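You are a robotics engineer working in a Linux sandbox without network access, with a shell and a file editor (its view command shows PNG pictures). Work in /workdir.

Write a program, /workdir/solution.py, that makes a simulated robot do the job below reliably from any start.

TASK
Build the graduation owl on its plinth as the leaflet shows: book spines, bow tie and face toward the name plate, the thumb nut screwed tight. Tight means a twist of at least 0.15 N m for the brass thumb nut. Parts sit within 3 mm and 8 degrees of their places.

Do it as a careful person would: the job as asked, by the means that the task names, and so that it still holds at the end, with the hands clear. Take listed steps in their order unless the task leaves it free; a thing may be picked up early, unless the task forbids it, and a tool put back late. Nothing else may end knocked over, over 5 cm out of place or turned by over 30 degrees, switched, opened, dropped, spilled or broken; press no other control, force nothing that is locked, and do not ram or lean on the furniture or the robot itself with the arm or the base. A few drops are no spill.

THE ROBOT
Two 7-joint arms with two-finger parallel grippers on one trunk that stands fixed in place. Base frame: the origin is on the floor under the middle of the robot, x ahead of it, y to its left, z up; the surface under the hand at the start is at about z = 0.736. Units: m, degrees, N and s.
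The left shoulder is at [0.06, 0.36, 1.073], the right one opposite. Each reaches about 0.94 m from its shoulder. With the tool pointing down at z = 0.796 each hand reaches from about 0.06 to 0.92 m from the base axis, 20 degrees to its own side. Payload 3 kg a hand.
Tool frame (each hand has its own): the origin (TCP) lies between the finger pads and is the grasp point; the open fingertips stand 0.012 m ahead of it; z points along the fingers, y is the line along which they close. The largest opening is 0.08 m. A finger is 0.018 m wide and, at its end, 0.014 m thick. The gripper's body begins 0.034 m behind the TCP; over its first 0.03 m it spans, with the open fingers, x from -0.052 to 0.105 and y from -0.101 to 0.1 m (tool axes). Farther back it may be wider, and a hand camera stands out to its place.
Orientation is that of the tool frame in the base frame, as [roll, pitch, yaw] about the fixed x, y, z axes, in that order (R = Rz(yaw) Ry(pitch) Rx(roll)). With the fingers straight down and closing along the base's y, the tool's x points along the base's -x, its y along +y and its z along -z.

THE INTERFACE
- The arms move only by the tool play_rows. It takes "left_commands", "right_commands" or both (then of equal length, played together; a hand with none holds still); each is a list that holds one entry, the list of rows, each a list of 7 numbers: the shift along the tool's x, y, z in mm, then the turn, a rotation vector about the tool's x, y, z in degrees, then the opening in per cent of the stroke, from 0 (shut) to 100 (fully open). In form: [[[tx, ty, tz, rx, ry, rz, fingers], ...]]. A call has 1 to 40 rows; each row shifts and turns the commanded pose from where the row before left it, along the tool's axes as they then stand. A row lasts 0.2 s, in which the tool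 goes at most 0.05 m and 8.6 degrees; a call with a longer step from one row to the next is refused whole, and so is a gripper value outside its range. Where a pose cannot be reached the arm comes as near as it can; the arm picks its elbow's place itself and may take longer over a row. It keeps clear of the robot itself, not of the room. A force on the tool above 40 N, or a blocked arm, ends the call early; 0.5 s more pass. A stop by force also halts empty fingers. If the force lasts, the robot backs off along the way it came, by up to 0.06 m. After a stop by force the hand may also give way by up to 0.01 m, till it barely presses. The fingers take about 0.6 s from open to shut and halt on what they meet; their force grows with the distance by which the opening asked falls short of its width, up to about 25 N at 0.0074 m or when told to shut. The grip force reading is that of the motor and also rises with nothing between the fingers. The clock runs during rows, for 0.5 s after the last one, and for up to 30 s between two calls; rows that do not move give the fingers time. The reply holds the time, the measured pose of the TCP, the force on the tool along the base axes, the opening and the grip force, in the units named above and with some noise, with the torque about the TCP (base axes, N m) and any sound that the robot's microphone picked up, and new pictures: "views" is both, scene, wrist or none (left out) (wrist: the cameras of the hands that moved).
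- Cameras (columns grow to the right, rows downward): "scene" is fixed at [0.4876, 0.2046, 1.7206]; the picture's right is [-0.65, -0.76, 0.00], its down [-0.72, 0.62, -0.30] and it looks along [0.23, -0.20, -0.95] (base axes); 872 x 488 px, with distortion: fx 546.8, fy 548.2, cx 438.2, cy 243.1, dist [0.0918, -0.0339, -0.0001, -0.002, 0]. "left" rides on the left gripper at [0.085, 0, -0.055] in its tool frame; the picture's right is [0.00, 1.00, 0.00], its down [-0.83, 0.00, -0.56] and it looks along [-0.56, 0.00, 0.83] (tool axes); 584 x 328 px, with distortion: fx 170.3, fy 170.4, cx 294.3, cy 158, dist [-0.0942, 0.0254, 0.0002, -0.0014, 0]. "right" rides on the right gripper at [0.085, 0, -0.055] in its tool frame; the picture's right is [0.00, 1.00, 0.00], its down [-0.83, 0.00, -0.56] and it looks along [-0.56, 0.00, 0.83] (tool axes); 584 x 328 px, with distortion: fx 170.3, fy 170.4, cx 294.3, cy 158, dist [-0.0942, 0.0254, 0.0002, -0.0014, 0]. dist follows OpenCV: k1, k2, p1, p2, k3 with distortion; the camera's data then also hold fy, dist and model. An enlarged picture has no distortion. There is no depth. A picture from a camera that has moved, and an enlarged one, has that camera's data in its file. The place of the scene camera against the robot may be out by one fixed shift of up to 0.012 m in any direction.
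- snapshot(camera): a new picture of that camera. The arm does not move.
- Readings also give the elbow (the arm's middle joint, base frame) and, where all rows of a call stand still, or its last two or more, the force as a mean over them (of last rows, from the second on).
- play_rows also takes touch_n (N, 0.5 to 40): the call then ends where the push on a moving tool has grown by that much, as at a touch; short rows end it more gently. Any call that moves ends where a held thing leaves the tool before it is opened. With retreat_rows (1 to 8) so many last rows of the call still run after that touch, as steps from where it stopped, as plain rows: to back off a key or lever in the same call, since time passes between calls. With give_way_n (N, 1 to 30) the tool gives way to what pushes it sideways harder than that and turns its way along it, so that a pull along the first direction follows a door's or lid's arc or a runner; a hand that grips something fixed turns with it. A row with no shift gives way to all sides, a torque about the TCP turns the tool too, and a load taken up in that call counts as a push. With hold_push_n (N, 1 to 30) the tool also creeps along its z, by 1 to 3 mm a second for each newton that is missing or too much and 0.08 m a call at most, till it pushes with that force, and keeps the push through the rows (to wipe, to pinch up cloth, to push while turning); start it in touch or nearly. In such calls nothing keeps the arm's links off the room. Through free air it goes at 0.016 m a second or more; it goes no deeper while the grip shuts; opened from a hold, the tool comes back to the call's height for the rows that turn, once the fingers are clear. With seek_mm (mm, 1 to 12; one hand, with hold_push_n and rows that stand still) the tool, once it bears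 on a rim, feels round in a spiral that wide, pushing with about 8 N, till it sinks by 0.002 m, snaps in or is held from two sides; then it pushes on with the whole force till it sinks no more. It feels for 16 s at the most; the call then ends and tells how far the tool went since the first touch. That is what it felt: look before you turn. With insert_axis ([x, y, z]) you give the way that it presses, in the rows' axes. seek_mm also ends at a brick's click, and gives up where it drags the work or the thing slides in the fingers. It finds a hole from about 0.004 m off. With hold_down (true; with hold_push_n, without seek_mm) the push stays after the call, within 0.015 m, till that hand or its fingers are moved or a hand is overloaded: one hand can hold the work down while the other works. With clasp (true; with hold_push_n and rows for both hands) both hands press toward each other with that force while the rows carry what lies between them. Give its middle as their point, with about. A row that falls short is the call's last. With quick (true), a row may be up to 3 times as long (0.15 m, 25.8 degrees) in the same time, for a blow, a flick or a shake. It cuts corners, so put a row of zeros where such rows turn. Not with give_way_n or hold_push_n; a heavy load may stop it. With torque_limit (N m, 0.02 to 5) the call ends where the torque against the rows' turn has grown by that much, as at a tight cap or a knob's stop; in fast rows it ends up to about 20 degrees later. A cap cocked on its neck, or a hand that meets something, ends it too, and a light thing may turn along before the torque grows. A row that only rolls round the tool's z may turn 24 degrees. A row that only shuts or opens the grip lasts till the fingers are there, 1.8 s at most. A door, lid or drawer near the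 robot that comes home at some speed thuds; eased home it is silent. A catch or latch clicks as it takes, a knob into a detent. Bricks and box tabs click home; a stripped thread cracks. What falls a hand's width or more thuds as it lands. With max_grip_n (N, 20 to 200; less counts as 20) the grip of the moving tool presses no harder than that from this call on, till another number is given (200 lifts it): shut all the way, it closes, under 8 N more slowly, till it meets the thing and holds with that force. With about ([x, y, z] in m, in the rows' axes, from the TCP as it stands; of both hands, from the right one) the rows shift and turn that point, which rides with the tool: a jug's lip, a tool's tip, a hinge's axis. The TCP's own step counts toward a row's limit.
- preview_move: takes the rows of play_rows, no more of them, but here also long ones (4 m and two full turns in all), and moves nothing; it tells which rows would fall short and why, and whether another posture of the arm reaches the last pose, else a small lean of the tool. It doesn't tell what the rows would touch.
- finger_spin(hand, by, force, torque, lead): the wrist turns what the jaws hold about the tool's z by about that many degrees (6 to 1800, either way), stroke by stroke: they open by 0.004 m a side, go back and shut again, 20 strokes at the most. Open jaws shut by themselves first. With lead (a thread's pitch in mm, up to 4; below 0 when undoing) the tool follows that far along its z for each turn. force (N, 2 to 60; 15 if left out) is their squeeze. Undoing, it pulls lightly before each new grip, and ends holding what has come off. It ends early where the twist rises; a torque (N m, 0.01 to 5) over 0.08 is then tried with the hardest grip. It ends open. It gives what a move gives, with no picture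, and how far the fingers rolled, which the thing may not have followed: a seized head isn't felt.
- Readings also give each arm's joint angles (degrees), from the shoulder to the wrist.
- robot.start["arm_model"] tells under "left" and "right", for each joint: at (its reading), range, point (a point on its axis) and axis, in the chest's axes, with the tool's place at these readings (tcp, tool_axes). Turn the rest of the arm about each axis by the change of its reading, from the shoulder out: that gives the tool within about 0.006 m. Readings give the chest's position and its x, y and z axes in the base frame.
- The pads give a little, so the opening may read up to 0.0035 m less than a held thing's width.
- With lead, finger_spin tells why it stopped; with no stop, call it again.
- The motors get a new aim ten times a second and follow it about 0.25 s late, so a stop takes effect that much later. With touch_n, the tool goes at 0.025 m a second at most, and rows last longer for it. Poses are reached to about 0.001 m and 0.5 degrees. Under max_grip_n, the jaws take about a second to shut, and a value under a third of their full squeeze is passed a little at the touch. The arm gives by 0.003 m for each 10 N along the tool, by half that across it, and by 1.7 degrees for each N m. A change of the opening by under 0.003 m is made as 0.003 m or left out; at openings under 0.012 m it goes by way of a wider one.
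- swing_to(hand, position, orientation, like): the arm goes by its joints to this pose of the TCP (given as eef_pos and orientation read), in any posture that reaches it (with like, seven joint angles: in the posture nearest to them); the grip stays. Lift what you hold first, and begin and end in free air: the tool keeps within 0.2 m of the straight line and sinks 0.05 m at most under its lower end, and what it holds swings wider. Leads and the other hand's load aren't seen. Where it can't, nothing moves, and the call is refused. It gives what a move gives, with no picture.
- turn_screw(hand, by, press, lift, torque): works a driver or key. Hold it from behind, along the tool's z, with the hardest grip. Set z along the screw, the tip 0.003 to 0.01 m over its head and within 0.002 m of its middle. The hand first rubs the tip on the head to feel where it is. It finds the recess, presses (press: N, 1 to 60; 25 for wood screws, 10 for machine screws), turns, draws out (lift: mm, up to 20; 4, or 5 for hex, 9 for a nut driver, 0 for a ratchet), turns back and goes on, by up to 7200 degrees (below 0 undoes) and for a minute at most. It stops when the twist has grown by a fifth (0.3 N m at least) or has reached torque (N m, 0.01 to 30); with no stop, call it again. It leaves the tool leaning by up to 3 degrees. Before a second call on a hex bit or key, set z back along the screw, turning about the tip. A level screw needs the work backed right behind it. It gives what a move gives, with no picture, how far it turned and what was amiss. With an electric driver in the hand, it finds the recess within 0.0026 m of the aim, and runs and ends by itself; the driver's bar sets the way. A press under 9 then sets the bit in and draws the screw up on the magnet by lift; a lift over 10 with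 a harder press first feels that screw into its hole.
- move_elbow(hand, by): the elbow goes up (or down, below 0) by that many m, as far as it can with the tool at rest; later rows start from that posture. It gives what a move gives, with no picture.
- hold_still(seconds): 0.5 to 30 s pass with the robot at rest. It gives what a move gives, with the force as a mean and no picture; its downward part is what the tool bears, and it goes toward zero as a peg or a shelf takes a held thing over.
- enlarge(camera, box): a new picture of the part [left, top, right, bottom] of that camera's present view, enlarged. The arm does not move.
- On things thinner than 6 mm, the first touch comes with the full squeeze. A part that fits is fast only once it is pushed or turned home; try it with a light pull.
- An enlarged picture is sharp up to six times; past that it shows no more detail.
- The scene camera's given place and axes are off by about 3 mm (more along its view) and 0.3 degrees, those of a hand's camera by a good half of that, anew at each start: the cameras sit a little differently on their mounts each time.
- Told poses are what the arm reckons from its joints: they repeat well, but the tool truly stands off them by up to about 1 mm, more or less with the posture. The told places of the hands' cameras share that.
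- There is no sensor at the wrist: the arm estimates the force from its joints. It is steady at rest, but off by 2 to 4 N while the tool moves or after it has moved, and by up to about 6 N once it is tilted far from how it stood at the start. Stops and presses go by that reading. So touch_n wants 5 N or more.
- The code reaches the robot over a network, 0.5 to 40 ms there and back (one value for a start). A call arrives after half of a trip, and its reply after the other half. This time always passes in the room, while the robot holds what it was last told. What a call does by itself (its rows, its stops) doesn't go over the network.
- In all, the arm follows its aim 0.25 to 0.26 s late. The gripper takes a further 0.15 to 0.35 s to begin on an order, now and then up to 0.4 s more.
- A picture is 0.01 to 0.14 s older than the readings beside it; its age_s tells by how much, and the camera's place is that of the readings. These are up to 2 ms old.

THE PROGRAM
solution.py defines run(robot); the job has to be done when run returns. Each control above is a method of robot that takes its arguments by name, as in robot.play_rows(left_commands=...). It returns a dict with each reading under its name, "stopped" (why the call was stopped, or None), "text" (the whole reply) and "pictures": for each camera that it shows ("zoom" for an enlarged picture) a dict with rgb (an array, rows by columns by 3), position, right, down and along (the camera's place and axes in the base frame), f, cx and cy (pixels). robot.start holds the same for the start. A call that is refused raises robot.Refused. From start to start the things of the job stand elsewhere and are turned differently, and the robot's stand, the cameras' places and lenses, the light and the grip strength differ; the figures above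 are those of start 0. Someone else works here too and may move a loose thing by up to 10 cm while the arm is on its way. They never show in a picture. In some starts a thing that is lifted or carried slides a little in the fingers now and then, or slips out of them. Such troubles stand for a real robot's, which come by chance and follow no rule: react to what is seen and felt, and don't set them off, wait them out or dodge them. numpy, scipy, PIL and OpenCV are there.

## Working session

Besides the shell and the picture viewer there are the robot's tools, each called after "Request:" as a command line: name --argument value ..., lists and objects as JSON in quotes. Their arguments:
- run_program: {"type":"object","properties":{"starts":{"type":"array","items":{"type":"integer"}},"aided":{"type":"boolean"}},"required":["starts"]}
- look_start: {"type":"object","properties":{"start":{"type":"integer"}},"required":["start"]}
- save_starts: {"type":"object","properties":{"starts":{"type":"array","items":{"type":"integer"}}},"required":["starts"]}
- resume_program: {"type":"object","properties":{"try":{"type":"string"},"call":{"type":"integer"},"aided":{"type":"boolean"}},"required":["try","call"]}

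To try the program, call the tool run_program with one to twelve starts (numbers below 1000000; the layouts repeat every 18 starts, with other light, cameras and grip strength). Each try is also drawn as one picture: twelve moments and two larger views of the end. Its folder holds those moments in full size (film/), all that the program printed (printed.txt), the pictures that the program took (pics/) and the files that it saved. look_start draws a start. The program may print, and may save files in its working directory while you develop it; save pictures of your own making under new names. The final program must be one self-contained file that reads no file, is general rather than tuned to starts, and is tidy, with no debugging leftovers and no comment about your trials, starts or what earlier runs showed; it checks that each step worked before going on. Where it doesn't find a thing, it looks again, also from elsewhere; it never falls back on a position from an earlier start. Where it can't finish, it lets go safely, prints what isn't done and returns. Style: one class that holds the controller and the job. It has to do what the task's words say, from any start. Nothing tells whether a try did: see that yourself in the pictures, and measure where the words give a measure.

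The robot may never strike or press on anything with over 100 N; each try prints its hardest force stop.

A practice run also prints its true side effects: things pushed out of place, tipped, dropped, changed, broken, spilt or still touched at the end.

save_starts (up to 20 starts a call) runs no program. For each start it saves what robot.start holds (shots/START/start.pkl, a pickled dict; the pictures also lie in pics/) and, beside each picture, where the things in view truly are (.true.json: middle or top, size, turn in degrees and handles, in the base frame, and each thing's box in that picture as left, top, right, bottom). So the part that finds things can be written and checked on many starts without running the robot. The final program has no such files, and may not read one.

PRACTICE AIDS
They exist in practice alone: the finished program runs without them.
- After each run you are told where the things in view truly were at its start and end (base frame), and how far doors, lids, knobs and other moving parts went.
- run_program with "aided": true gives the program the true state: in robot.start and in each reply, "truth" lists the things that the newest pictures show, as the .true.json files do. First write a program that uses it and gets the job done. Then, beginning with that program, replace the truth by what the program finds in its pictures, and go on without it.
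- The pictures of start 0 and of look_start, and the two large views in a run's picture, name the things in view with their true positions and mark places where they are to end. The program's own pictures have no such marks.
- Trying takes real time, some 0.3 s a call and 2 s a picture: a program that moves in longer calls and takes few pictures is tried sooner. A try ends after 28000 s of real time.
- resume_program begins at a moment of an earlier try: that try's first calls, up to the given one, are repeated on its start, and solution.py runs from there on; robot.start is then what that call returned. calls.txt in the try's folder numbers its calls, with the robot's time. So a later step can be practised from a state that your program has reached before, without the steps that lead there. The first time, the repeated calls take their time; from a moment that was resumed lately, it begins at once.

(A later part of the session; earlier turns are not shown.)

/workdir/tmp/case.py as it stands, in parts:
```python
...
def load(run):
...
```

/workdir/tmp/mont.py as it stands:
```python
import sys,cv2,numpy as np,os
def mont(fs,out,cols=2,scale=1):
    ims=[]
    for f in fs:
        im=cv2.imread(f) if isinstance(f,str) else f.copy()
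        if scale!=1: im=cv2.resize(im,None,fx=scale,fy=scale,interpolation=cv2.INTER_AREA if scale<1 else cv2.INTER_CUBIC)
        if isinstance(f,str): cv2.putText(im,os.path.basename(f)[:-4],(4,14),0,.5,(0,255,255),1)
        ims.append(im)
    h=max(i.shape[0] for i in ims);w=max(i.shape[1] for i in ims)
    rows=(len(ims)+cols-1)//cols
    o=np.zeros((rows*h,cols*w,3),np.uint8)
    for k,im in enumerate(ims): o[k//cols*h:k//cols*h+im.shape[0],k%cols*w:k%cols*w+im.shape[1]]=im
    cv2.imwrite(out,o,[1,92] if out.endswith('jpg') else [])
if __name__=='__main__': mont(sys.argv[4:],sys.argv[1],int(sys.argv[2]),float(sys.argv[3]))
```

```bash
cd /workdir && ls runs/073_start5050 | head -30; sed -n 480,500p runs/073_start5050/calls.txt | cut -c1-200; cat dev.py
```

```text
calls.txt
cases.pkl
film
film.png
log.txt
ov
pics
printed.txt
solution.py
state0.pkl
state109.pkl
state154.pkl
state181.pkl
state226.pkl
state335.pkl
state382.pkl
state413.pkl
state440.pkl
state467.pkl
state55.pkl
state82.pkl
480 761.8 s enlarge
481 761.8 s enlarge
482 764.8 s play_rows
483 764.8 s enlarge
484 764.8 s enlarge
485 765.1 s enlarge
486 767.8 s play_rows
487 767.9 s enlarge
488 769.4 s play_rows
489 770.4 s play_rows
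490 804.5 s finger_spin
491 804.6 s snapshot
492 804.6 s enlarge
493 807.5 s play_rows
494 811.0 s finger_spin
495 811.0 s snapshot
496 811.1 s enlarge
497 814.0 s play_rows
498 817.6 s finger_spin
499 817.6 s snapshot
500 817.6 s enlarge
"""Development wrapper: logs, compares with truth, saves overlays."""
import sys,os,time,pickle,traceback
sys.path[:0]=['/workdir','/workdir/tmp']
import owl
from owl import *
from data import NAMES,draw,dif
np.set_printoptions(precision=1,suppress=True,linewidth=200)
class Spy:
    def __init__(s,robot,log): s.r=robot;s.start=robot.start;s.Refused=robot.Refused;s.truth={};s.log=log;s.n=0;s.t=0;s.note(robot.start)
    def note(s,r):
        T={}
        for t in r.get('truth') or []:
            if t['name'] in NAMES: T.setdefault(NAMES[t['name']],[]).append(t)
        s.truth.update(T); s.t=r.get('t',s.t)
        if 'left_joint angles' in r: vars(s).setdefault('joints',[]).append((s.n,r['left_joint angles'],r['right_joint angles']))
    def __getattr__(s,name):
        def f(**k):
            s.n+=1
            if s.n>1400: raise KeyboardInterrupt('too many calls')
            try: r=getattr(s.r,name)(**k)
            except s.Refused as e: s.log('REFUSED',name,str(e)[:300]);raise
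            s.note(r)
            extra=[l[:230] for l in r['text'].split('\n') if l and not l.startswith(('left_','right_','chest','t:','stops so far','hardest press')) and 'joints allow' not in l]
            if name not in('snapshot','enlarge') and (extra or r['stopped']): s.log('!!',name,extra or r['stopped'],r.get(k.get('hand','')+'_joint angles',''))
            return r
        return f
def fmt(p):
    if not isinstance(p,np.ndarray) or p.shape!=(4,4):
        if isinstance(p,Record) and hasattr(p,'width'):
            g=p.pose;return f"grip(z{g[:3,2]} x{g[:3,0]} at{g[:3,3]*1000})"
        if isinstance(p,Record) and hasattr(p,'cost'): return ' '.join(f'{k}={fmt(v)}' for k,v in vars(p).items())
        if isinstance(p,(float,np.floating)): return f'{p:.2f}'
        if isinstance(p,tuple): return '/'.join(map(fmt,p))
        if isinstance(p,(list,Record)): return '..'
        return str(p)
    return f"({p[0,3]*1e3:.1f},{p[1,3]*1e3:.1f},{p[2,3]*1e3:.1f} y{np.degrees(np.arctan2(p[1,0],p[0,0])):.1f} t{np.degrees(np.arccos(np.clip(p[2,2],-1,1))):.1f})"
class Dev(OwlBuilder):
    depth=0
    def __init__(s,robot):
        s.f=open('log.txt','w');s.t0=time.time();s.k=0;s.cases=[];s.store={};os.makedirs('ov',exist_ok=True)
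        super().__init__(Spy(robot,s.log))
        cfg=eval(open('/workdir/tmp/cfg.txt').read());s.rng=np.random.default_rng();s.drops=[n for n in SEATS if s.rng.random()<cfg.get(n,cfg['p'])]
    def log(s,*a): print(f'{s.robot.n:4d} {s.robot.t:4.0f}'+' '*s.depth,*a,file=s.f,flush=True)
    def err(s,name):
        T=s.robot.truth.get(name.replace('second ',''))
        if not T or name not in s.known or name=='leaflet': return ''
        p=s.known[name];m=placed(p,SHAPES[name].middle[None])[0];t=min(T,key=lambda t:norm(t['centre']-m));sym=SYMMETRY.get(name,360)
        e=(m-t['centre'])*1000
        return f"err[{e[0]:.1f} {e[1]:.1f} {e[2]:.1f} y{(np.degrees(np.arctan2(p[1,0],p[0,0]))-t['yaw']+sym/2)%sym-sym/2:.0f} T{t['tilt']}]"
    def case(s,kind,name,views,guess):
        if not views or name not in s.known: return ''
        s.k+=1
        for v in views:
            if not hasattr(v,'key'): v.key=len(s.store);s.store[v.key]=(0,dict(vars(v),rgb=cv2.imencode('.jpg',np.uint8(np.clip(v.rgb*160,0,255)))[1],maps={},screens=[([q.corners for q in f.solids],p) for f,p in v.screens]))
        s.cases.append(dict(k=s.k,kind=kind,name=name,views=[v.key for v in views],guess=guess,known=dict(s.known),built=dict(s.built),truth=dict(s.robot.truth),held=s.held and dict(vars(s.held)),tools={h:s.tool(h) for h in HANDS},z=s.table.z))
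        ims=[draw(v,[(SHAPES[name],s.known[name])],s.things(name)) for v in views[-4:]]
        from mont import mont
        mont(ims,f'ov/{s.k:03d}.jpg',min(2,len(ims)))
        q=grade(SHAPES[name],s.known[name],views,s.things(name),[.05]*6,.001)[0]
        for v in views: v.maps={}
        return f'#{s.k} q{q:.2f}'
    def measure(s,name,views,*a,**k):
        g=s.known[name]
        try: return super().measure(name,views,*a,**k)
        finally: s.log('measure',name,s.case('measure',name,views,g),fmt(s.known[name]),'moved',dif(s.known[name],g),s.err(name))
    def close_up(s,hand,name,*a):
        v=super().close_up(hand,name,*a);s.recent=getattr(s,'recent',[])[-3:]+[v];return v
    def check_grasp(s,*a,**k):
        h=s.held;b=h.pose;g=h.prior;r='FAIL'
        try: r=super().check_grasp(*a,**k);return r
        finally: s.log('grasp',r,s.case('grasp',h.name,s.recent[-1:],g),'moved',dif(h.pose,b),fmt(s.known[h.name]),s.err(h.name),f'op{s.opening(h.hand):.1f}')
    def examine(s,name,*a):
        g=s.known[name];s.recent=[];q=super().examine(name,*a);s.log('examine',name,s.case('examine',name,s.recent,g),fmt(s.known.get(name)),s.err(name));return q
    def identify(s,views):
        t=time.time();r=super().identify(views);s.log('identify',f'{time.time()-t:.0f}s z{s.table.z:.4f} wall{s.wall:.2f}','doubt',r,'missing',[n for n in SHAPES if n not in s.known],s.case('survey','plinth',views,None))
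        s.log('  ',' '.join(n[:4]+s.err(n)[3:] for n in s.known));return r
    def rel(s):
        T=s.robot.truth
        if 'plinth' not in T: return ''
        return ' '.join(f"{n[:3]}{(T[n][0]['yaw']-T['plinth'][0]['yaw']+m/2)%m-m/2:.0f}" for n,m in(('collar',360),('head',360),('mortarboard',90),('tassel',360),('nut',360)))+f" h{(T['nut'][0]['centre'][2]-T['plinth'][0]['centre'][2])*1e3:.0f} "+f"T{rotvec(s.built['tassel'])[2]:.0f} "+s.err('plinth')
    def calibrate(s,hand):
        super().calibrate(hand);s.log('calibrate',hand,s.arms[hand].offset*1000)
    def follow(s,hand,path,*a,**k):
        h=s.held
        if h and len(path)>3 and h.name in s.drops and s.rng.random()<.6:
            s.drops.remove(h.name);n=s.rng.integers(2,len(path)+1);super().follow(hand,path[:n],*a,**k);s.log('INJECT DROP',h.name,fmt(s.known[h.name]))
            s.arms[hand].jaws=min(80,h.width+6);s.play(hand,[[*s.rng.normal(0,4,2),0,0,s.rng.normal(0,2),0]]*4);s.arms[hand].aim=s.tool(hand);s.arms[hand].jaws=0;s.play(hand,[STILL]*4);path=[]
        r=super().follow(hand,path,*a,**k)
        if not r: s.log('follow FAILED',hand,fmt(s.tool(hand)),'aim',fmt(path[-1]) if len(path) else '',s.reading[hand+'_joint angles'],s.reading[hand+'_ft_force'])
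        return r
    def outlook(s,*a):
        s.quiet=1;c=super().outlook(*a);s.quiet=0;s.outl=getattr(s,'outl',[])+[round(c)];return c
    def bring_in_reach(s,*a):
        s.outl=[];t=time.time()
        try: return super().bring_in_reach(*a)
        finally: s.log('BRING_IN_REACH done',s.outl)
    def save(s):
        pickle.dump(dict(joints=s.robot.joints,cases=s.cases,views={k:v[1] for k,v in s.store.items()}),open('cases.pkl','wb'))
        s.log('END real',round(time.time()-s.t0),'built',len(s.built))
def traced(name,before=False):
    def f(s,*a,**k):
        t=time.time()
        if before: s.log(name.upper(),*map(fmt,a))
        s.depth+=1
        try: r=getattr(OwlBuilder,name)(s,*a,**k)
        except Exception as e:
            if not hasattr(e,'seen'): e.seen=1;s.log('RAISED',repr(e),[f'{x.name}:{x.lineno}' for x in traceback.extract_tb(e.__traceback__) if 'owl.py' in x.filename])
            raise
        finally: s.depth-=1
        if not before and not s.quiet: s.log(name,*map(fmt,a[name=='lower':][:1]),'->',fmt(r),f'{time.time()-t:.0f}s',*([s.rel(),fmt(s.tool(a[0]))] if name=='follow_owl' else []))
        return r
    if hasattr(OwlBuilder,name): setattr(Dev,name,f)
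for n in('plan','lower','follow_owl','nip_up'): traced(n)
owl.OwlBuilder.quiet=0
for n in('add','survey','put_down','mount','recover','tighten','set_aside','unwind','inspect','clear_way','shift_to','fish_out'): traced(n,True)
_nip=Dev.nip_up
def nip(s,hand,depth):
    s.ops=[];s.nips=getattr(s,'nips',0)+1
    if s.nips>20: raise KeyboardInterrupt('too many strokes')
    r=_nip(s,hand,depth);s.log('openings',s.ops[-8:-2]);return r
def play(s,hand,*a,**k):
    OwlBuilder.play(s,hand,*a,**k);vars(s).setdefault('ops',[]).append(round(s.opening(hand),1))
Dev.nip_up=nip;Dev.play=play
KEEP=('owl','handled','sites','tight','arms','chest','known','built','held','table','wall','clutter','seats')
def persist(s,step,*names):
    pickle.dump({k:getattr(s,k) for k in KEEP},open(f'state{s.robot.n}.pkl','wb'));return OwlBuilder.persist(s,step,*names)
Dev.persist=persist
def run(robot,job='build',state=None):
    if state: robot.start.setdefault('arm_model',{})
    d=Dev(robot)
    if state: vars(d).update(pickle.load(open(state,'rb')))
    try: getattr(d,job)() if isinstance(job,str) else job(d)
    except KeyboardInterrupt as e: print('CUT',e)
    finally: d.save()
```

```bash
cd /workdir && for d in runs/05*_start* runs/06*_start* runs/07*_start*; do [ -f $d/log.txt ] && grep -q "lower 6 " $d/log.txt && { echo -n "$(basename $d) "; grep -B3 -A3 "lower 6 " $d/log.txt | grep "grasp\|lower 6\|finger_spin\|follow_owl" | tail -4 | sed 's/.*grasp.*\(err\[[^]]*\]\).*/\1/; s/.*lower 6 -> \([0-9.]*\).*/L\1/; s/.*finger_spin \(\[[^]]*\]\).*/\1/; s/.*follow_owl.* \(h-*[0-9]*\) .*\(err\[[^]]*\]\).*/\1 \2/; s/fingers rolled: //; s/the twist at the wrist rose to the torque asked for/twist/' | tr '\n' ' '; echo; }; done | cut -c1-170
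```

```text
059_start3040 err[-1.6 -0.8 1.2 y6 T0] L6.48 ['450.0', 'strokes: 8'] h102 err[-0.3 -1.5 0.3 y-0 T0] 
059_start4015 err[0.1 1.7 0.2 y-3 T1] L6.12 ['450.0', 'strokes: 3'] h101 err[-1.9 0.8 -0.3 y2 T0] 
059_start4016 err[1.1 -0.8 1.3 y7 T0] L6.97 ['380.0', 'strokes: 10'] h102 err[11.9 5.5 0.6 y-168 T0] 
059_start4017 err[-0.9 1.7 1.9 y2 T1] L6.96 ['450.0', 'strokes: 8'] h102 err[-0.6 -1.0 0.7 y0 T0] 
059_start4018 err[1.2 0.9 0.2 y3 T1] L6.22 ['302.0', 'strokes: 7'] h102 err[-1.5 1.3 0.2 y1 T0] 
060_start5004 err[-0.8 0.6 -0.5 y-0 T0] err[-0.1 0.2 -0.4 y0 T0] L6.29 err[-0.1 0.4 -1.3 y0 T0] 
060_start5005 err[-0.3 0.8 0.3 y-0 T1] err[-0.4 0.9 0.5 y-1 T1] L6.39 err[0.5 0.1 0.0 y-0 T1] 
060_start5006 err[-1.2 0.8 -1.6 y-1 T6] err[-0.6 1.3 -1.1 y-0 T4] L5.64 err[-0.6 1.0 -1.1 y-1 T4] 
060_start5007 err[0.2 -0.4 0.3 y-0 T1] err[0.5 -0.7 0.6 y0 T0] L6.21 err[0.6 -0.5 0.4 y-0 T0] 
060_start5008 err[0.5 0.3 0.3 y0 T1] err[-0.2 0.9 -0.2 y-0 T0] L6.33 err[-0.3 0.5 0.3 y-0 T0] 
060_start5009 err[0.5 -0.3 0.2 y-0 T1] err[0.4 0.8 0.8 y-1 T1] L5.83 err[0.5 0.8 -0.0 y-1 T2] 
060_start5010 err[-0.4 -1.1 0.1 y-0 T0] err[0.0 -0.1 -0.5 y-0 T0] L5.90 err[-0.3 -0.2 -0.5 y1 T1] 
060_start5011 err[0.5 -0.1 0.2 y-1 T2] err[-0.1 -0.4 -0.5 y-1 T2] L6.30 err[-0.1 -0.4 0.2 y-1 T1] 
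060_start5012 err[-0.1 -0.6 1.6 y-1 T0] err[0.8 0.3 1.1 y1 T1] L5.70 err[0.6 0.3 1.4 y0 T0] 
061_start5013 err[0.4 1.9 0.4 y6 T1] L6.46 ['450.0', 'strokes: 4'] h102 err[1.2 0.1 -0.1 y-0 T0] 
062_start5014 err[-1.1 0.9 1.0 y6 T0] L8.81 ['450.0', 'strokes: 6'] h102 err[1.6 2.1 0.3 y-0 T0] 
062_start5015 err[0.3 -0.9 0.6 y-6 T1] L6.14 ['450.0', 'strokes: 6'] h102 err[-2.6 0.0 -0.1 y-1 T0] 
062_start5016 err[-0.9 0.6 0.9 y-4 T0] L6.30 ['361.0', 'strokes: 8'] h102 err[-1.5 0.0 0.8 y1 T0] 
062_start5017 err[1.5 0.2 1.1 y-7 T0] L7.11 ['272.0', 'strokes: 8'] h102 err[0.5 0.5 0.0 y-0 T0] 
062_start5018 err[1.1 0.5 -0.0 y-0 T0] L6.54 ['450.0', 'strokes: 6'] h101 err[-0.5 1.0 -0.6 y-0 T0] 
062_start5019 err[0.6 1.1 1.6 y6 T0] L7.02 ['400.0', 'strokes: 9'] h102 err[-1.5 -1.2 0.8 y0 T0] 
062_start5021 err[-0.7 1.1 0.8 y-5 T0] L6.31 ['391.0', 'strokes: 9'] h102 err[0.1 -0.3 0.6 y1 T0] 
073_start5046 err[1.7 1.0 1.4 y-6 T0] L10.57 ['439.0', 'strokes: 9'] h102 err[-2.3 0.7 -0.5 y-0 T0] 
073_start5049 err[-0.7 2.3 1.2 y3 T0] L6.72 ['391.0', 'strokes: 9'] h102 err[0.1 2.4 1.0 y1 T0] 
073_start5050 err[-1.3 -0.3 1.0 y-7 T0] L9.77 ['340.0', 'strokes: 3', 'stopped: the grip shut on nothing'] h97 err[-1.8 -0.2 0.4 y0 T0] 
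073_start5051 err[1.5 -0.2 1.7 y-2 T0] L6.49 ['381.0', 'strokes: 10'] h102 err[0.8 -0.4 1.1 y-0 T0] 
073_start5052 err[0.1 -0.8 -0.3 y1 T1] err[0.1 -0.1 -0.6 y0 T0] L6.47 err[0.0 0.1 -0.5 y0 T0] 
073_start5053 err[-0.6 0.5 1.3 y-7 T0] L9.21 ['450.0', 'strokes: 10'] h102 err[0.3 -3.1 0.0 y-0 T0] 
073_start5054 err[-1.0 0.3 0.6 y0 T0] L6.26 ['450.0', 'strokes: 6'] h101 err[0.4 -0.7 -0.6 y1 T0] 
```

```bash
cd /workdir && ls runs/073_start5050/pics | sed -n '1,2000p' | awk -F_ '$1>=480 && $1<=505' | tr '\n' ' '; ls runs/073_start5050/pics | wc -l; ls runs/073_start5050/pics | tail -3
```

```text
482_zoom.json 482_zoom.png 484_left.json 484_left.png 485_zoom.json 485_zoom.png 487_zoom.json 487_zoom.png 493_zoom.json 493_zoom.png 495_zoom.json 495_zoom.png 496_zoom.json 496_zoom.png 499_zoom.json 499_zoom.png 500_zoom.json 500_zoom.png 501_zoom.json 501_zoom.png 503_zoom.json 503_zoom.png 1800
995_zoom.png
996_right.json
996_right.png
```

```bash
cd /workdir && python3 - <<'E'
import json,glob,os
fs=sorted(glob.glob('runs/073_start5050/pics/*.json'),key=lambda f:int(os.path.basename(f).split('_')[0]))
print(json.load(open(fs[300])).keys())
n=0;idx=[]
for l in open('runs/073_start5050/calls.txt'):
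    p=l.split()
    if p[-1] in('snapshot','enlarge'):
        n+=1
        if 478<int(p[0])<506: print(p,n,os.path.basename(fs[n-1]))
E
grep -n '"nut"\|^POST\|"plinth":' src/a_geom.py | head -20
```

```text
dict_keys(['position', 'right', 'down', 'along', 'f', 'cx', 'cy', 'age_s'])
['480', '761.8', 's', 'enlarge'] 206 513_zoom.json
['481', '761.8', 's', 'enlarge'] 207 515_zoom.json
['483', '764.8', 's', 'enlarge'] 208 521_zoom.json
['484', '764.8', 's', 'enlarge'] 209 523_zoom.json
['485', '765.1', 's', 'enlarge'] 210 524_zoom.json
['487', '767.9', 's', 'enlarge'] 211 527_zoom.json
['491', '804.6', 's', 'snapshot'] 212 528_zoom.json
['492', '804.6', 's', 'enlarge'] 213 529_zoom.json
['495', '811.0', 's', 'snapshot'] 214 531_zoom.json
['496', '811.1', 's', 'enlarge'] 215 535_left.json
['499', '817.6', 's', 'snapshot'] 216 536_zoom.json
['500', '817.6', 's', 'enlarge'] 217 540_left.json
['503', '834.7', 's', 'snapshot'] 218 541_zoom.json
['504', '834.8', 's', 'enlarge'] 219 544_left.json
24:POST, SLOT = 197, 17  # height of the post; a wing's slot from the body's middle
329:    "leaflet": leaflet_shape(), "plinth": plinth_shape(), "stand": stand_shape(),
332:    "mortarboard": board_shape(), "tassel": tassel_shape(), "nut": nut_shape(),
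337:LOOK_ALIKE = {"plinth": 180, "red book": 180, "green book": 180, "blue book": 180, "body": 180, "head": 90}
339:SYMMETRY = {"mortarboard": 90, "nut": 15}
```

```bash
cd /workdir && ls runs/073_start5050/pics | grep png | sort -n | head -5; ls runs/073_start5050/pics | grep png | sort -n | tail -3; python3 tmp/mont.py tmp/m.png 3 0.75 runs/073_start5050/ov/121.jpg runs/073_start5050/ov/123.jpg $(ls runs/073_start5050/pics/*png | sort -t/ -k4 -n | awk -F/ '$4+0>=482 && $4+0<=503' | head -7); sed -n '/^def nut_shape/,/^def /p;/^def plinth_shape/,/^def /p' src/a_geom.py; sed -n 1,60p src/a_geom.py
```

```text
000_left.png
000_right.png
000_scene.png
005_left.png
006_zoom.png
1459_zoom.png
1460_left.png
1462_zoom.png
def nut_shape():
    return shape(solid("brass", lathe([(12.45, 0), (12.45, 10.9), (8.95, 14.9)]), 1),
                 solid("hole", lathe([(3.1, -0.05), (3.1, 10)], 16), 0.7))


def plinth_shape():
def plinth_shape():
    return shape(solid("brown", box(54.7, 42.1, (0, 14)), 3), solid("plate", box(30, (-43, -42), (1.5, 12)), 0),
                 solid("any", box(5, 5, (14, 176)), 3),
                 solid("any", np.vstack([box(5, 5, (176, 176)), box(2.8, 2.8, (180, 180))]), 1),
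                 solid("brass", lathe([(2.95, 180), (2.95, 195.6), (2, POST)], 16), 0.7))


def stand_shape():
"""Builds the graduation owl on its plinth.

Every thing is a union of painted convex solids. The hand cameras find the things by
their colours and measure them by their edges; a planner picks grips, with regrips where
they are needed; each part is measured in the hand, set down and checked in its place.
Poses are 4 x 4 matrices in metres; shapes are written in millimetres, angles in degrees.
"""
import itertools
from collections import Counter
from contextlib import suppress
from functools import lru_cache
from types import SimpleNamespace as Record

import cv2
import numpy as np
from numpy.linalg import inv, norm
from scipy import ndimage
from scipy.spatial import ConvexHull
from scipy.spatial.transform import Rotation

MM = 1e-3
X, Y, Z = np.eye(3)
HANDS = ("left", "right")
POST, SLOT = 197, 17  # height of the post; a wing's slot from the body's middle
TAB, BRIDGE = -15.5, 43.6  # a wing's tab from its plate; height of the underside of its bridge

# Hue and its spread, least and most saturation, least and most brightness (the table's is 1).
COLOURS = {
    "red": (1, 9, 0.28, 1, 0.1, 9), "green": (136, 18, 0.16, 0.8, 0.1, 9),
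    "blue": (213, 8, 0.28, 0.9, 0.1, 9), "pages": (40, 14, 0.12, 0.33, 0.15, 9),
    "indigo": (233, 10, 0.21, 0.6, 0.08, 9), "belly": (229, 14, 0.1, 0.24, 0.4, 9),
    "orange": (31, 7, 0.5, 0.9, 0.2, 9), "eye": (27, 16, 0.1, 0.5, 0.05, 9),
    "tan": (26, 6, 0.24, 0.55, 0.2, 9), "white": (40, 999, 0, 0.13, 0.6, 9),
    "black": (0, 999, 0, 0.22, 0.14, 0.7), "brass": (40, 8, 0.5, 1, 0.08, 9),
    "yellow": (43, 10, 0.48, 1, 0.2, 9), "brown": (20, 8, 0.17, 0.58, 0.12, 0.95),
    "plate": (41, 7, 0.35, 0.9, 0.12, 9), "wood": (31, 6, 0.28, 0.66, 0.3, 9),
    "pad": (0, 999, 0, 0.3, 0, 0.45), "steel": (0, 999, 0, 0.15, 0.45, 9),
    "table": (0, 999, 0, 0.1, 0.5, 9), "hole": (0, 1, 9, 9, 9, 9), "any": (0, 1, 9, 9, 9, 9),
}
PAINT = {name: number for number, name in enumerate(COLOURS)}
PALETTE = np.array(list(COLOURS.values()), np.float32)
GLARE = PALETTE * np.float32([1, 1.4, 0.5, 1, 0.5, 1.6])  # the same, allowing for sheen and shade close up
GLARE[PAINT["tan"], 3] = 0.68  # beside the wooden stand a wing takes on a deeper colour
GLARE[PAINT["pages"]] = 35, 20, 0.06, 0.45, 0, 14  # pages turn brown or black in the hand's shade
GLARE[PAINT["black"], 4:] = 0, 9  # black may be pitch dark, or shine as brightly as the table


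# ---------------------------------------------------------------- poses

def shift(x=0.0, y=0.0, z=0.0):
    pose = np.eye(4)
    pose[:3, 3] = x, y, z
    return pose


def at(x=0.0, y=0.0, z=0.0):
    """A shift in millimetres."""
    return shift(x * MM, y * MM, z * MM)
```

View /workdir/tmp/m.png

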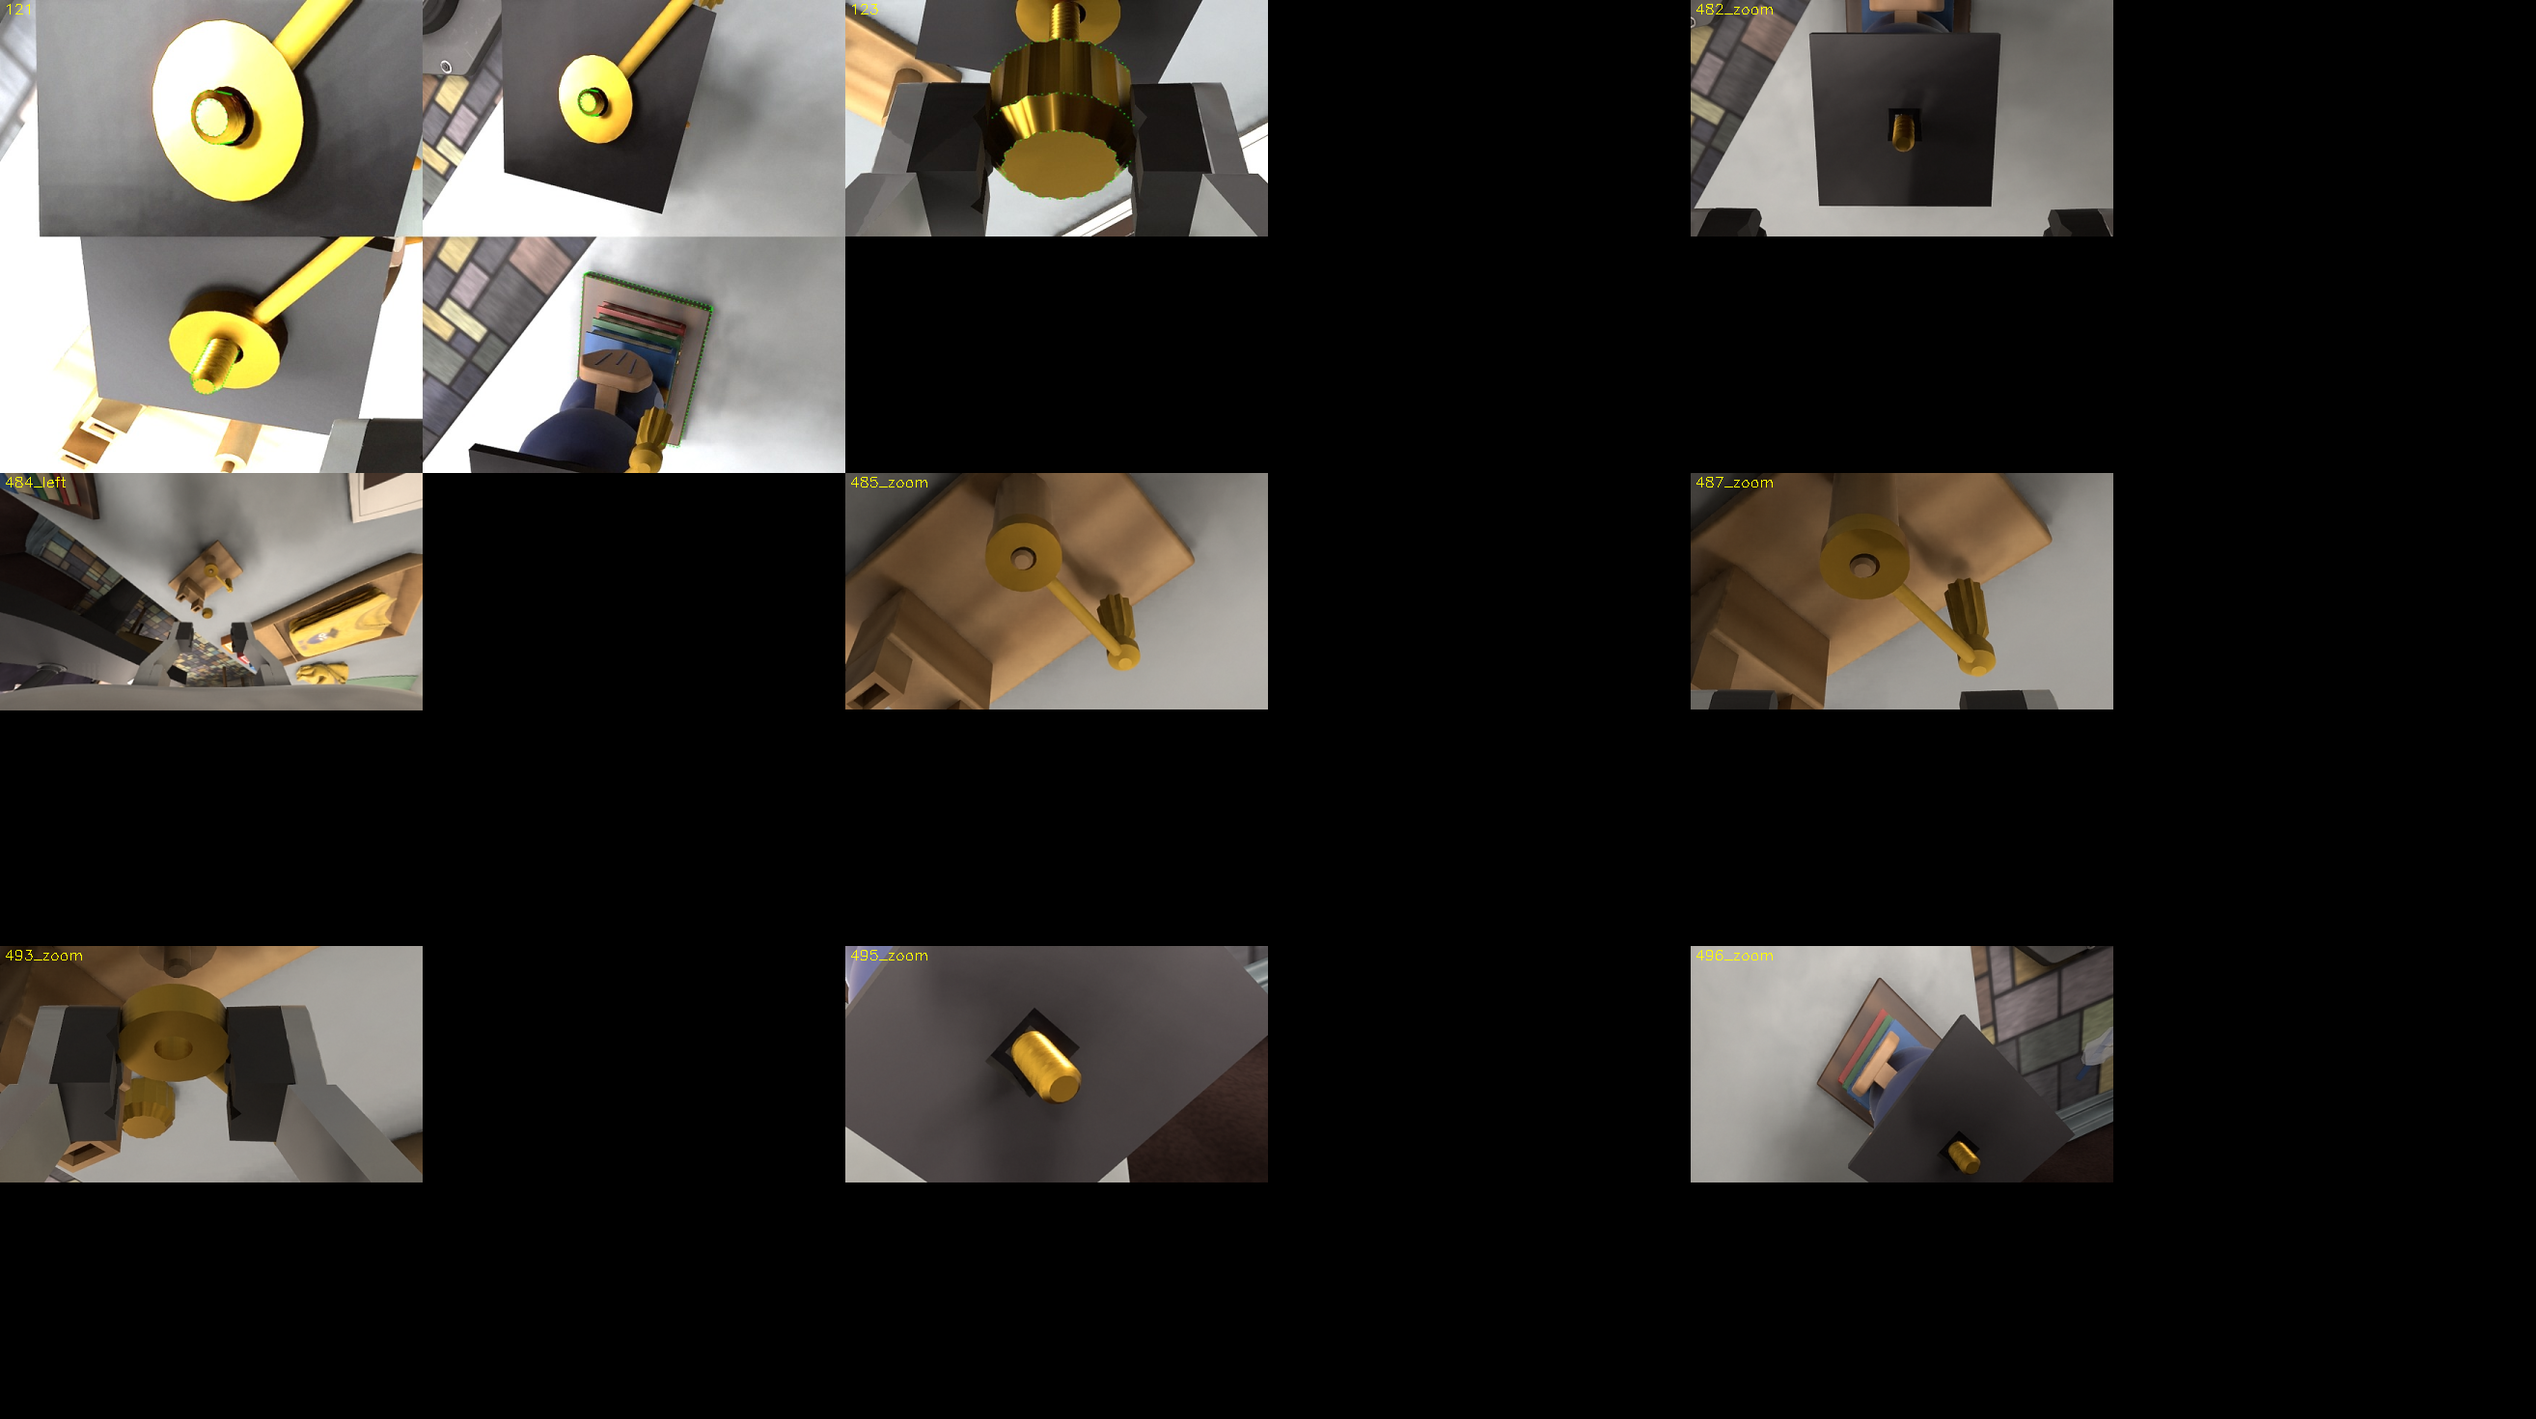

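```bash
cd /workdir && python3 tmp/mont.py tmp/m.png 3 0.75 $(ls runs/073_start5050/pics/*zoom.png | sort -t/ -k4 -n | awk -F/ '$4+0>=531 && $4+0<=555' | head -6)
```

```text
(no output)
```

View /workdir/tmp/m.png

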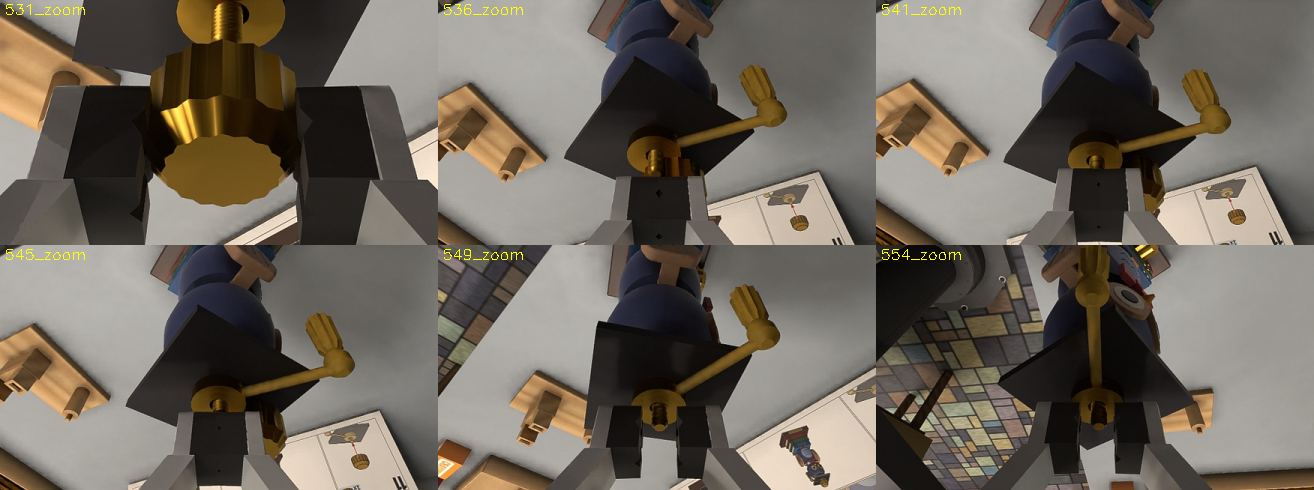

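```bash
cd /workdir && grep -H "END real" runs/073_*/log.txt; for s in 5046 5049 5051 5053 5054; do echo == $s; awk '/TIGHTEN/{f=1} f' runs/073_start$s/log.txt | grep "follow_owl\|nip_up\|openings\|finger_spin" | tail -14 | sed 's/^ *[0-9]* *[0-9]* *//; s/follow_owl [a-z]* -> \([0-9.]*\) .*mor\(-*[0-9]*\) tas\(-*[0-9]*\) nut\(-*[0-9]*\) h\([0-9]*\).*/owl\1 mor\2 tas\3 nut\4 h\5;/; s/!! finger_spin \(\[[^]]*\]\).*/\1/; s/nip_up [a-z]* -> \([-0-9./]*\).*/\nNIP \1/; s/fingers rolled: //; s/stopped: the twist at the wrist rose to the torque asked for/twist/; s/openings//' | tr '\n' ' ' | sed 's/NIP/\n NIP/g'; echo; done
```

```text
runs/073_start5046/log.txt: 789 1485 END real 3261 built 11
runs/073_start5049/log.txt:1080 1718 END real 3739 built 11
runs/073_start5050/log.txt:1401 2305 END real 4361 built 10
runs/073_start5051/log.txt: 736 1486 END real 3409 built 11
runs/073_start5052/log.txt: 845  931 END real 1511 built 9
runs/073_start5053/log.txt: 692 1378 END real 3361 built 11
runs/073_start5054/log.txt: 929 1636 END real 3578 built 11
runs/073_start5055/log.txt:1401 1789 END real 3095 built 4
== 5046
 [23.1, 23.1, 23.1, 23.1, 23.1, 23.1] owl0.37 mor-1 tas-20 nut-108 h97;  
 NIP 0.18/0.00  [23.1, 23.1, 23.1, 23.1, 23.1, 23.1] owl1.37 mor-1 tas-20 nut-152 h97;  
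 NIP 0.20/0.00  [23.3, 23.1, 23.1, 23.1, 23.1, 23.1] owl1.31 mor-2 tas-21 nut164 h97;  
 NIP 0.30/1.10  [23.3, 23.3, 23.3, 23.3, 23.5, 24.4] owl2.17 mor-1 tas-20 nut131 h97;  
 NIP 0.51/1.20  [24.4, 24.6, 23.9, 23.1, 23.5, 24.1] owl3.41 mor-2 tas-21 nut131 h97; 
== 5049
 [24.1, 24.1, 24.1, 24.1, 23.8, 22.7] owl0.16 mor-1 tas-19 nut-108 h97;  
 NIP 0.27/0.70  [22.7, 23.4, 23.4, 23.4, 23.4, 23.4] owl2.26 mor-1 tas-19 nut-144 h97;  
 NIP 0.45/0.70  [23.8, 23.8, 23.8, 24.1, 24.5, 24.1] owl3.79 mor-1 tas-19 nut-164 h97;  
 NIP 0.44/0.40  [23.8, 23.1, 22.7, 22.7, 23.1, 23.1] owl30.04 mor-1 tas-19 nut-164 h97;  
 NIP 0.26/1.40  [24.5, 24.1, 23.1, 23.4, 24.1, 24.5] owl0.08 mor-1 tas-19 nut-165 h97; 
== 5051
 [24.1, 24.1, 24.1, 24.1, 24.1, 24.1] owl0.09 mor-1 tas-19 nut90 h97;  
 NIP 0.40/0.00  [24.1, 24.1, 24.1, 23.2, 22.9, 22.6] owl11.99 mor-2 tas-20 nut85 h97;  
 NIP 0.70/0.60  [23.8, 24.1, 24.1, 23.2, 22.9, 23.2] owl6.13 mor-1 tas-19 nut86 h97;  
 NIP 0.56/0.60  [23.8, 24.4, 24.1, 23.2, 22.9, 22.6] owl11.57 mor-1 tas-19 nut86 h97;  
 NIP 0.63/0.30  [23.8, 24.1, 23.8, 22.9, 22.9, 22.9] owl10.71 mor-1 tas-19 nut86 h97; 
== 5053
 [22.8, 22.8, 22.8, 22.8, 22.8, 23.0] owl2.38 mor-2 tas-14 nut129 h97;  
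 NIP 0.60/1.10  [23.5, 24.2, 24.4, 23.9, 23.0, 23.2] owl1.03 mor-2 tas-14 nut129 h97;  
 NIP 0.59/0.70  [23.7, 23.9, 24.4, 24.2, 23.5, 23.0] owl3.45 mor-1 tas-13 nut129 h97;  
 NIP 0.64/0.90  [23.5, 23.9, 24.4, 24.2, 23.2, 23.0] owl3.23 mor-1 tas-14 nut129 h97;  
 NIP 0.55/1.10  [23.5, 24.2, 24.4, 23.9, 23.0, 23.2] owl2.51 mor-2 tas-14 nut129 h97; 
== 5054
 [23.9, 23.6, 22.8, 22.8, 22.8, 22.8] owl1.07 mor-3 tas-20 nut-153 h97;  
 NIP 0.14/0.00  [23.2, 23.2, 23.2, 23.2, 23.2, 23.2] owl2.23 mor-3 tas-19 nut164 h97;  
 NIP 0.30/0.00  [23.2, 23.2, 23.2, 23.2, 23.2, 23.2] owl1.95 mor-4 tas-20 nut120 h97;  
 NIP 0.53/1.10  [23.6, 23.6, 23.6, 23.9, 23.9, 24.7] owl14.57 mor-4 tas-20 nut106 h97;  
 NIP 0.40/1.50  [23.6, 23.2, 23.9, 24.3, 24.7, 23.9] owl2.27 mor-4 tas-20 nut106 h97; 
```

```bash
cd /workdir && grep -n -B12 -A3 "slipped" runs/073_start5055/log.txt | cut -c1-230 | tail -22; echo; grep -n -B6 -A8 "tassel has slipped" runs/073_start5052/log.txt | cut -c1-230 | head -30
```

```text
102- 184  260 plan plinth -> cost=0.58 hand=left grip=grip(z[ 0.  0. -1.] x[-1.  0. -0.] at[ -0.   0. 170.]) goal=(667.5,165.0,740.9 y45.0 t0.0) last=True 0s
103- 184  260 BRING_IN_REACH done [42, 33, 38, 32, 34, 33, 34, 31, 31, 29, 36]
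104- 184  260 ADD wing
105- 184  260  plan wing -> cost=14.70 hand=right grip=grip(z[-0.7  0.  -0.7] x[-0.7  0.   0.7] at[ 4.7  0.  32.4]) goal=(724.4,9.8,811.5 y-147.3 t0.1) last=True 0s
106- 188  295  measure wing #39 q1.40 (617.4,-229.7,739.8 y-177.5 t0.5) moved [-0.5  1.5 -0.9  0.5 -0.2 -0.1] err[-0.9 0.4 -0.9 y0 T0]
107- 190  297  measure wing #40 q1.36 (617.5,-230.0,739.9 y-177.7 t0.2) moved [ 0.1 -0.3  0.1 -0.2  0.1 -0.2] err[-0.8 0.2 -0.7 y0 T0]
108- 196  305  grasp True #41 q1.55 moved [ 0.1  0.1 -0.2  0.  -0.4  0. ] (617.4,-230.4,761.0 y-178.2 t0.2) err[0.2 0.9 0.4 y-0 T0] op35.0
109- 196  305  plan wing -> cost=3.04 hand=right grip=grip(z[-0.7 -0.  -0.7] x[-0.7 -0.   0.7] at[ 4.6  0.  32.2]) goal=(724.4,9.8,811.5 y-147.3 t0.1) last=True 0s
110- 196  305  MOUNT (724.4,9.8,811.5 y-147.3 t0.1)
111- 196  305   UNWIND right
112- 205  318    !! swing_to ['heard: thud', 'stopped (right hand): the held thing left the tool; the commanded pose is now the measured one'] [14.1, 3.7, 2.0, 116.3, -13.1, 53.2, -14.3]
113- 206  319    !! swing_to ['heard: thud, thud, thud, thud'] [13.6, 6.2, 1.2, 111.8, -6.1, 58.8, 0.6]
114: 209  329   RAISED RuntimeError('the wing has slipped out of the hand') ['mount:2022', 'insert:1861', 'sight:1658', 'travel:1328', 'reach:1239', 'follow:1235', 'squeeze:1252', 'set_jaws:1246', 'follow:1233']
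115- 209  329 RECOVER
116- 210  330 SURVEY wing
117- 238  355  !! move_elbow ['right hand out of reach, approached as far as the arm can: row 1'] [-1.3, 28.2, 31.8, 88.4, -15.5, 67.9, 33.4]

207- 364  555  measure tassel #89 q1.79 (793.4,193.7,778.7 y-81.2 t0.2) moved [-0.3  0.9  1.   0.1  0.  -0.2] err[-0.4 1.2 -0.2 y-0 T0]
208- 366  558  measure tassel #90 q1.75 (793.4,193.8,778.7 y-81.2 t0.2) moved [ 0.   0.1 -0.   0.1 -0.  -0. ] err[-0.4 1.2 -0.3 y-0 T0]
209- 372  566  grasp True #91 q1.79 moved [ 0.3  0.4  0.1 -0.  -0.   0.2] (793.0,194.5,798.6 y-81.4 t0.2) err[0.1 1.9 -0.3 y-0 T0] op20.0
210- 372  566  plan tassel -> cost=1.14 hand=left grip=grip(z[-0. -0. -1.] x[-1. -0.  0.] at[ 4.  -0.1 12.7]) goal=(619.8,350.2,914.0 y-17.3 t0.1) last=True 0s
211- 372  566  MOUNT (619.8,350.2,914.0 y-17.3 t0.1)
212- 373  568   !! play_rows ['stopped in row 5 (left hand): the held thing left the tool; the commanded pose is now the measured one'] 
213: 373  568   RAISED RuntimeError('the tassel has slipped out of the hand') ['mount:2026', 'insert:1861', 'sight:1658', 'travel:1328', 'reach:1239', 'follow:1233']
214- 373  568 RECOVER
215- 374  569 SURVEY tassel
216- 415  590  identify 21s z0.7317 wall0.78 doubt ['tassel'] missing [] #92 q1.20
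217- 415  590     leaf plin[-0.2 -0.0 -0.5 y-0 T0] stan[0.0 -0.1 -1.3 y-0 T0] red [-1.1 0.5 -1.0 y1 T0] gree[-0.1 0.5 -1.0 y1 T0] blue[-1.1 0.5 -1.0 y-1 T0] body[-1.2 0.3 -1.0 y-0 T0] head[-1.2 0.1 -0.0 y1 T0] mort[-1.2 0.3 -0.0 y
218- 420  619  examine tassel #93 q1.28 (767.2,186.0,751.9 y-69.2 t88.7) err[-1.1 0.2 -1.0 y-0 T91]
219- 420  619 ADD tassel
220- 420  619  plan tassel -> cost=inf 0s
221- 420  619  FISH_OUT tassel
```

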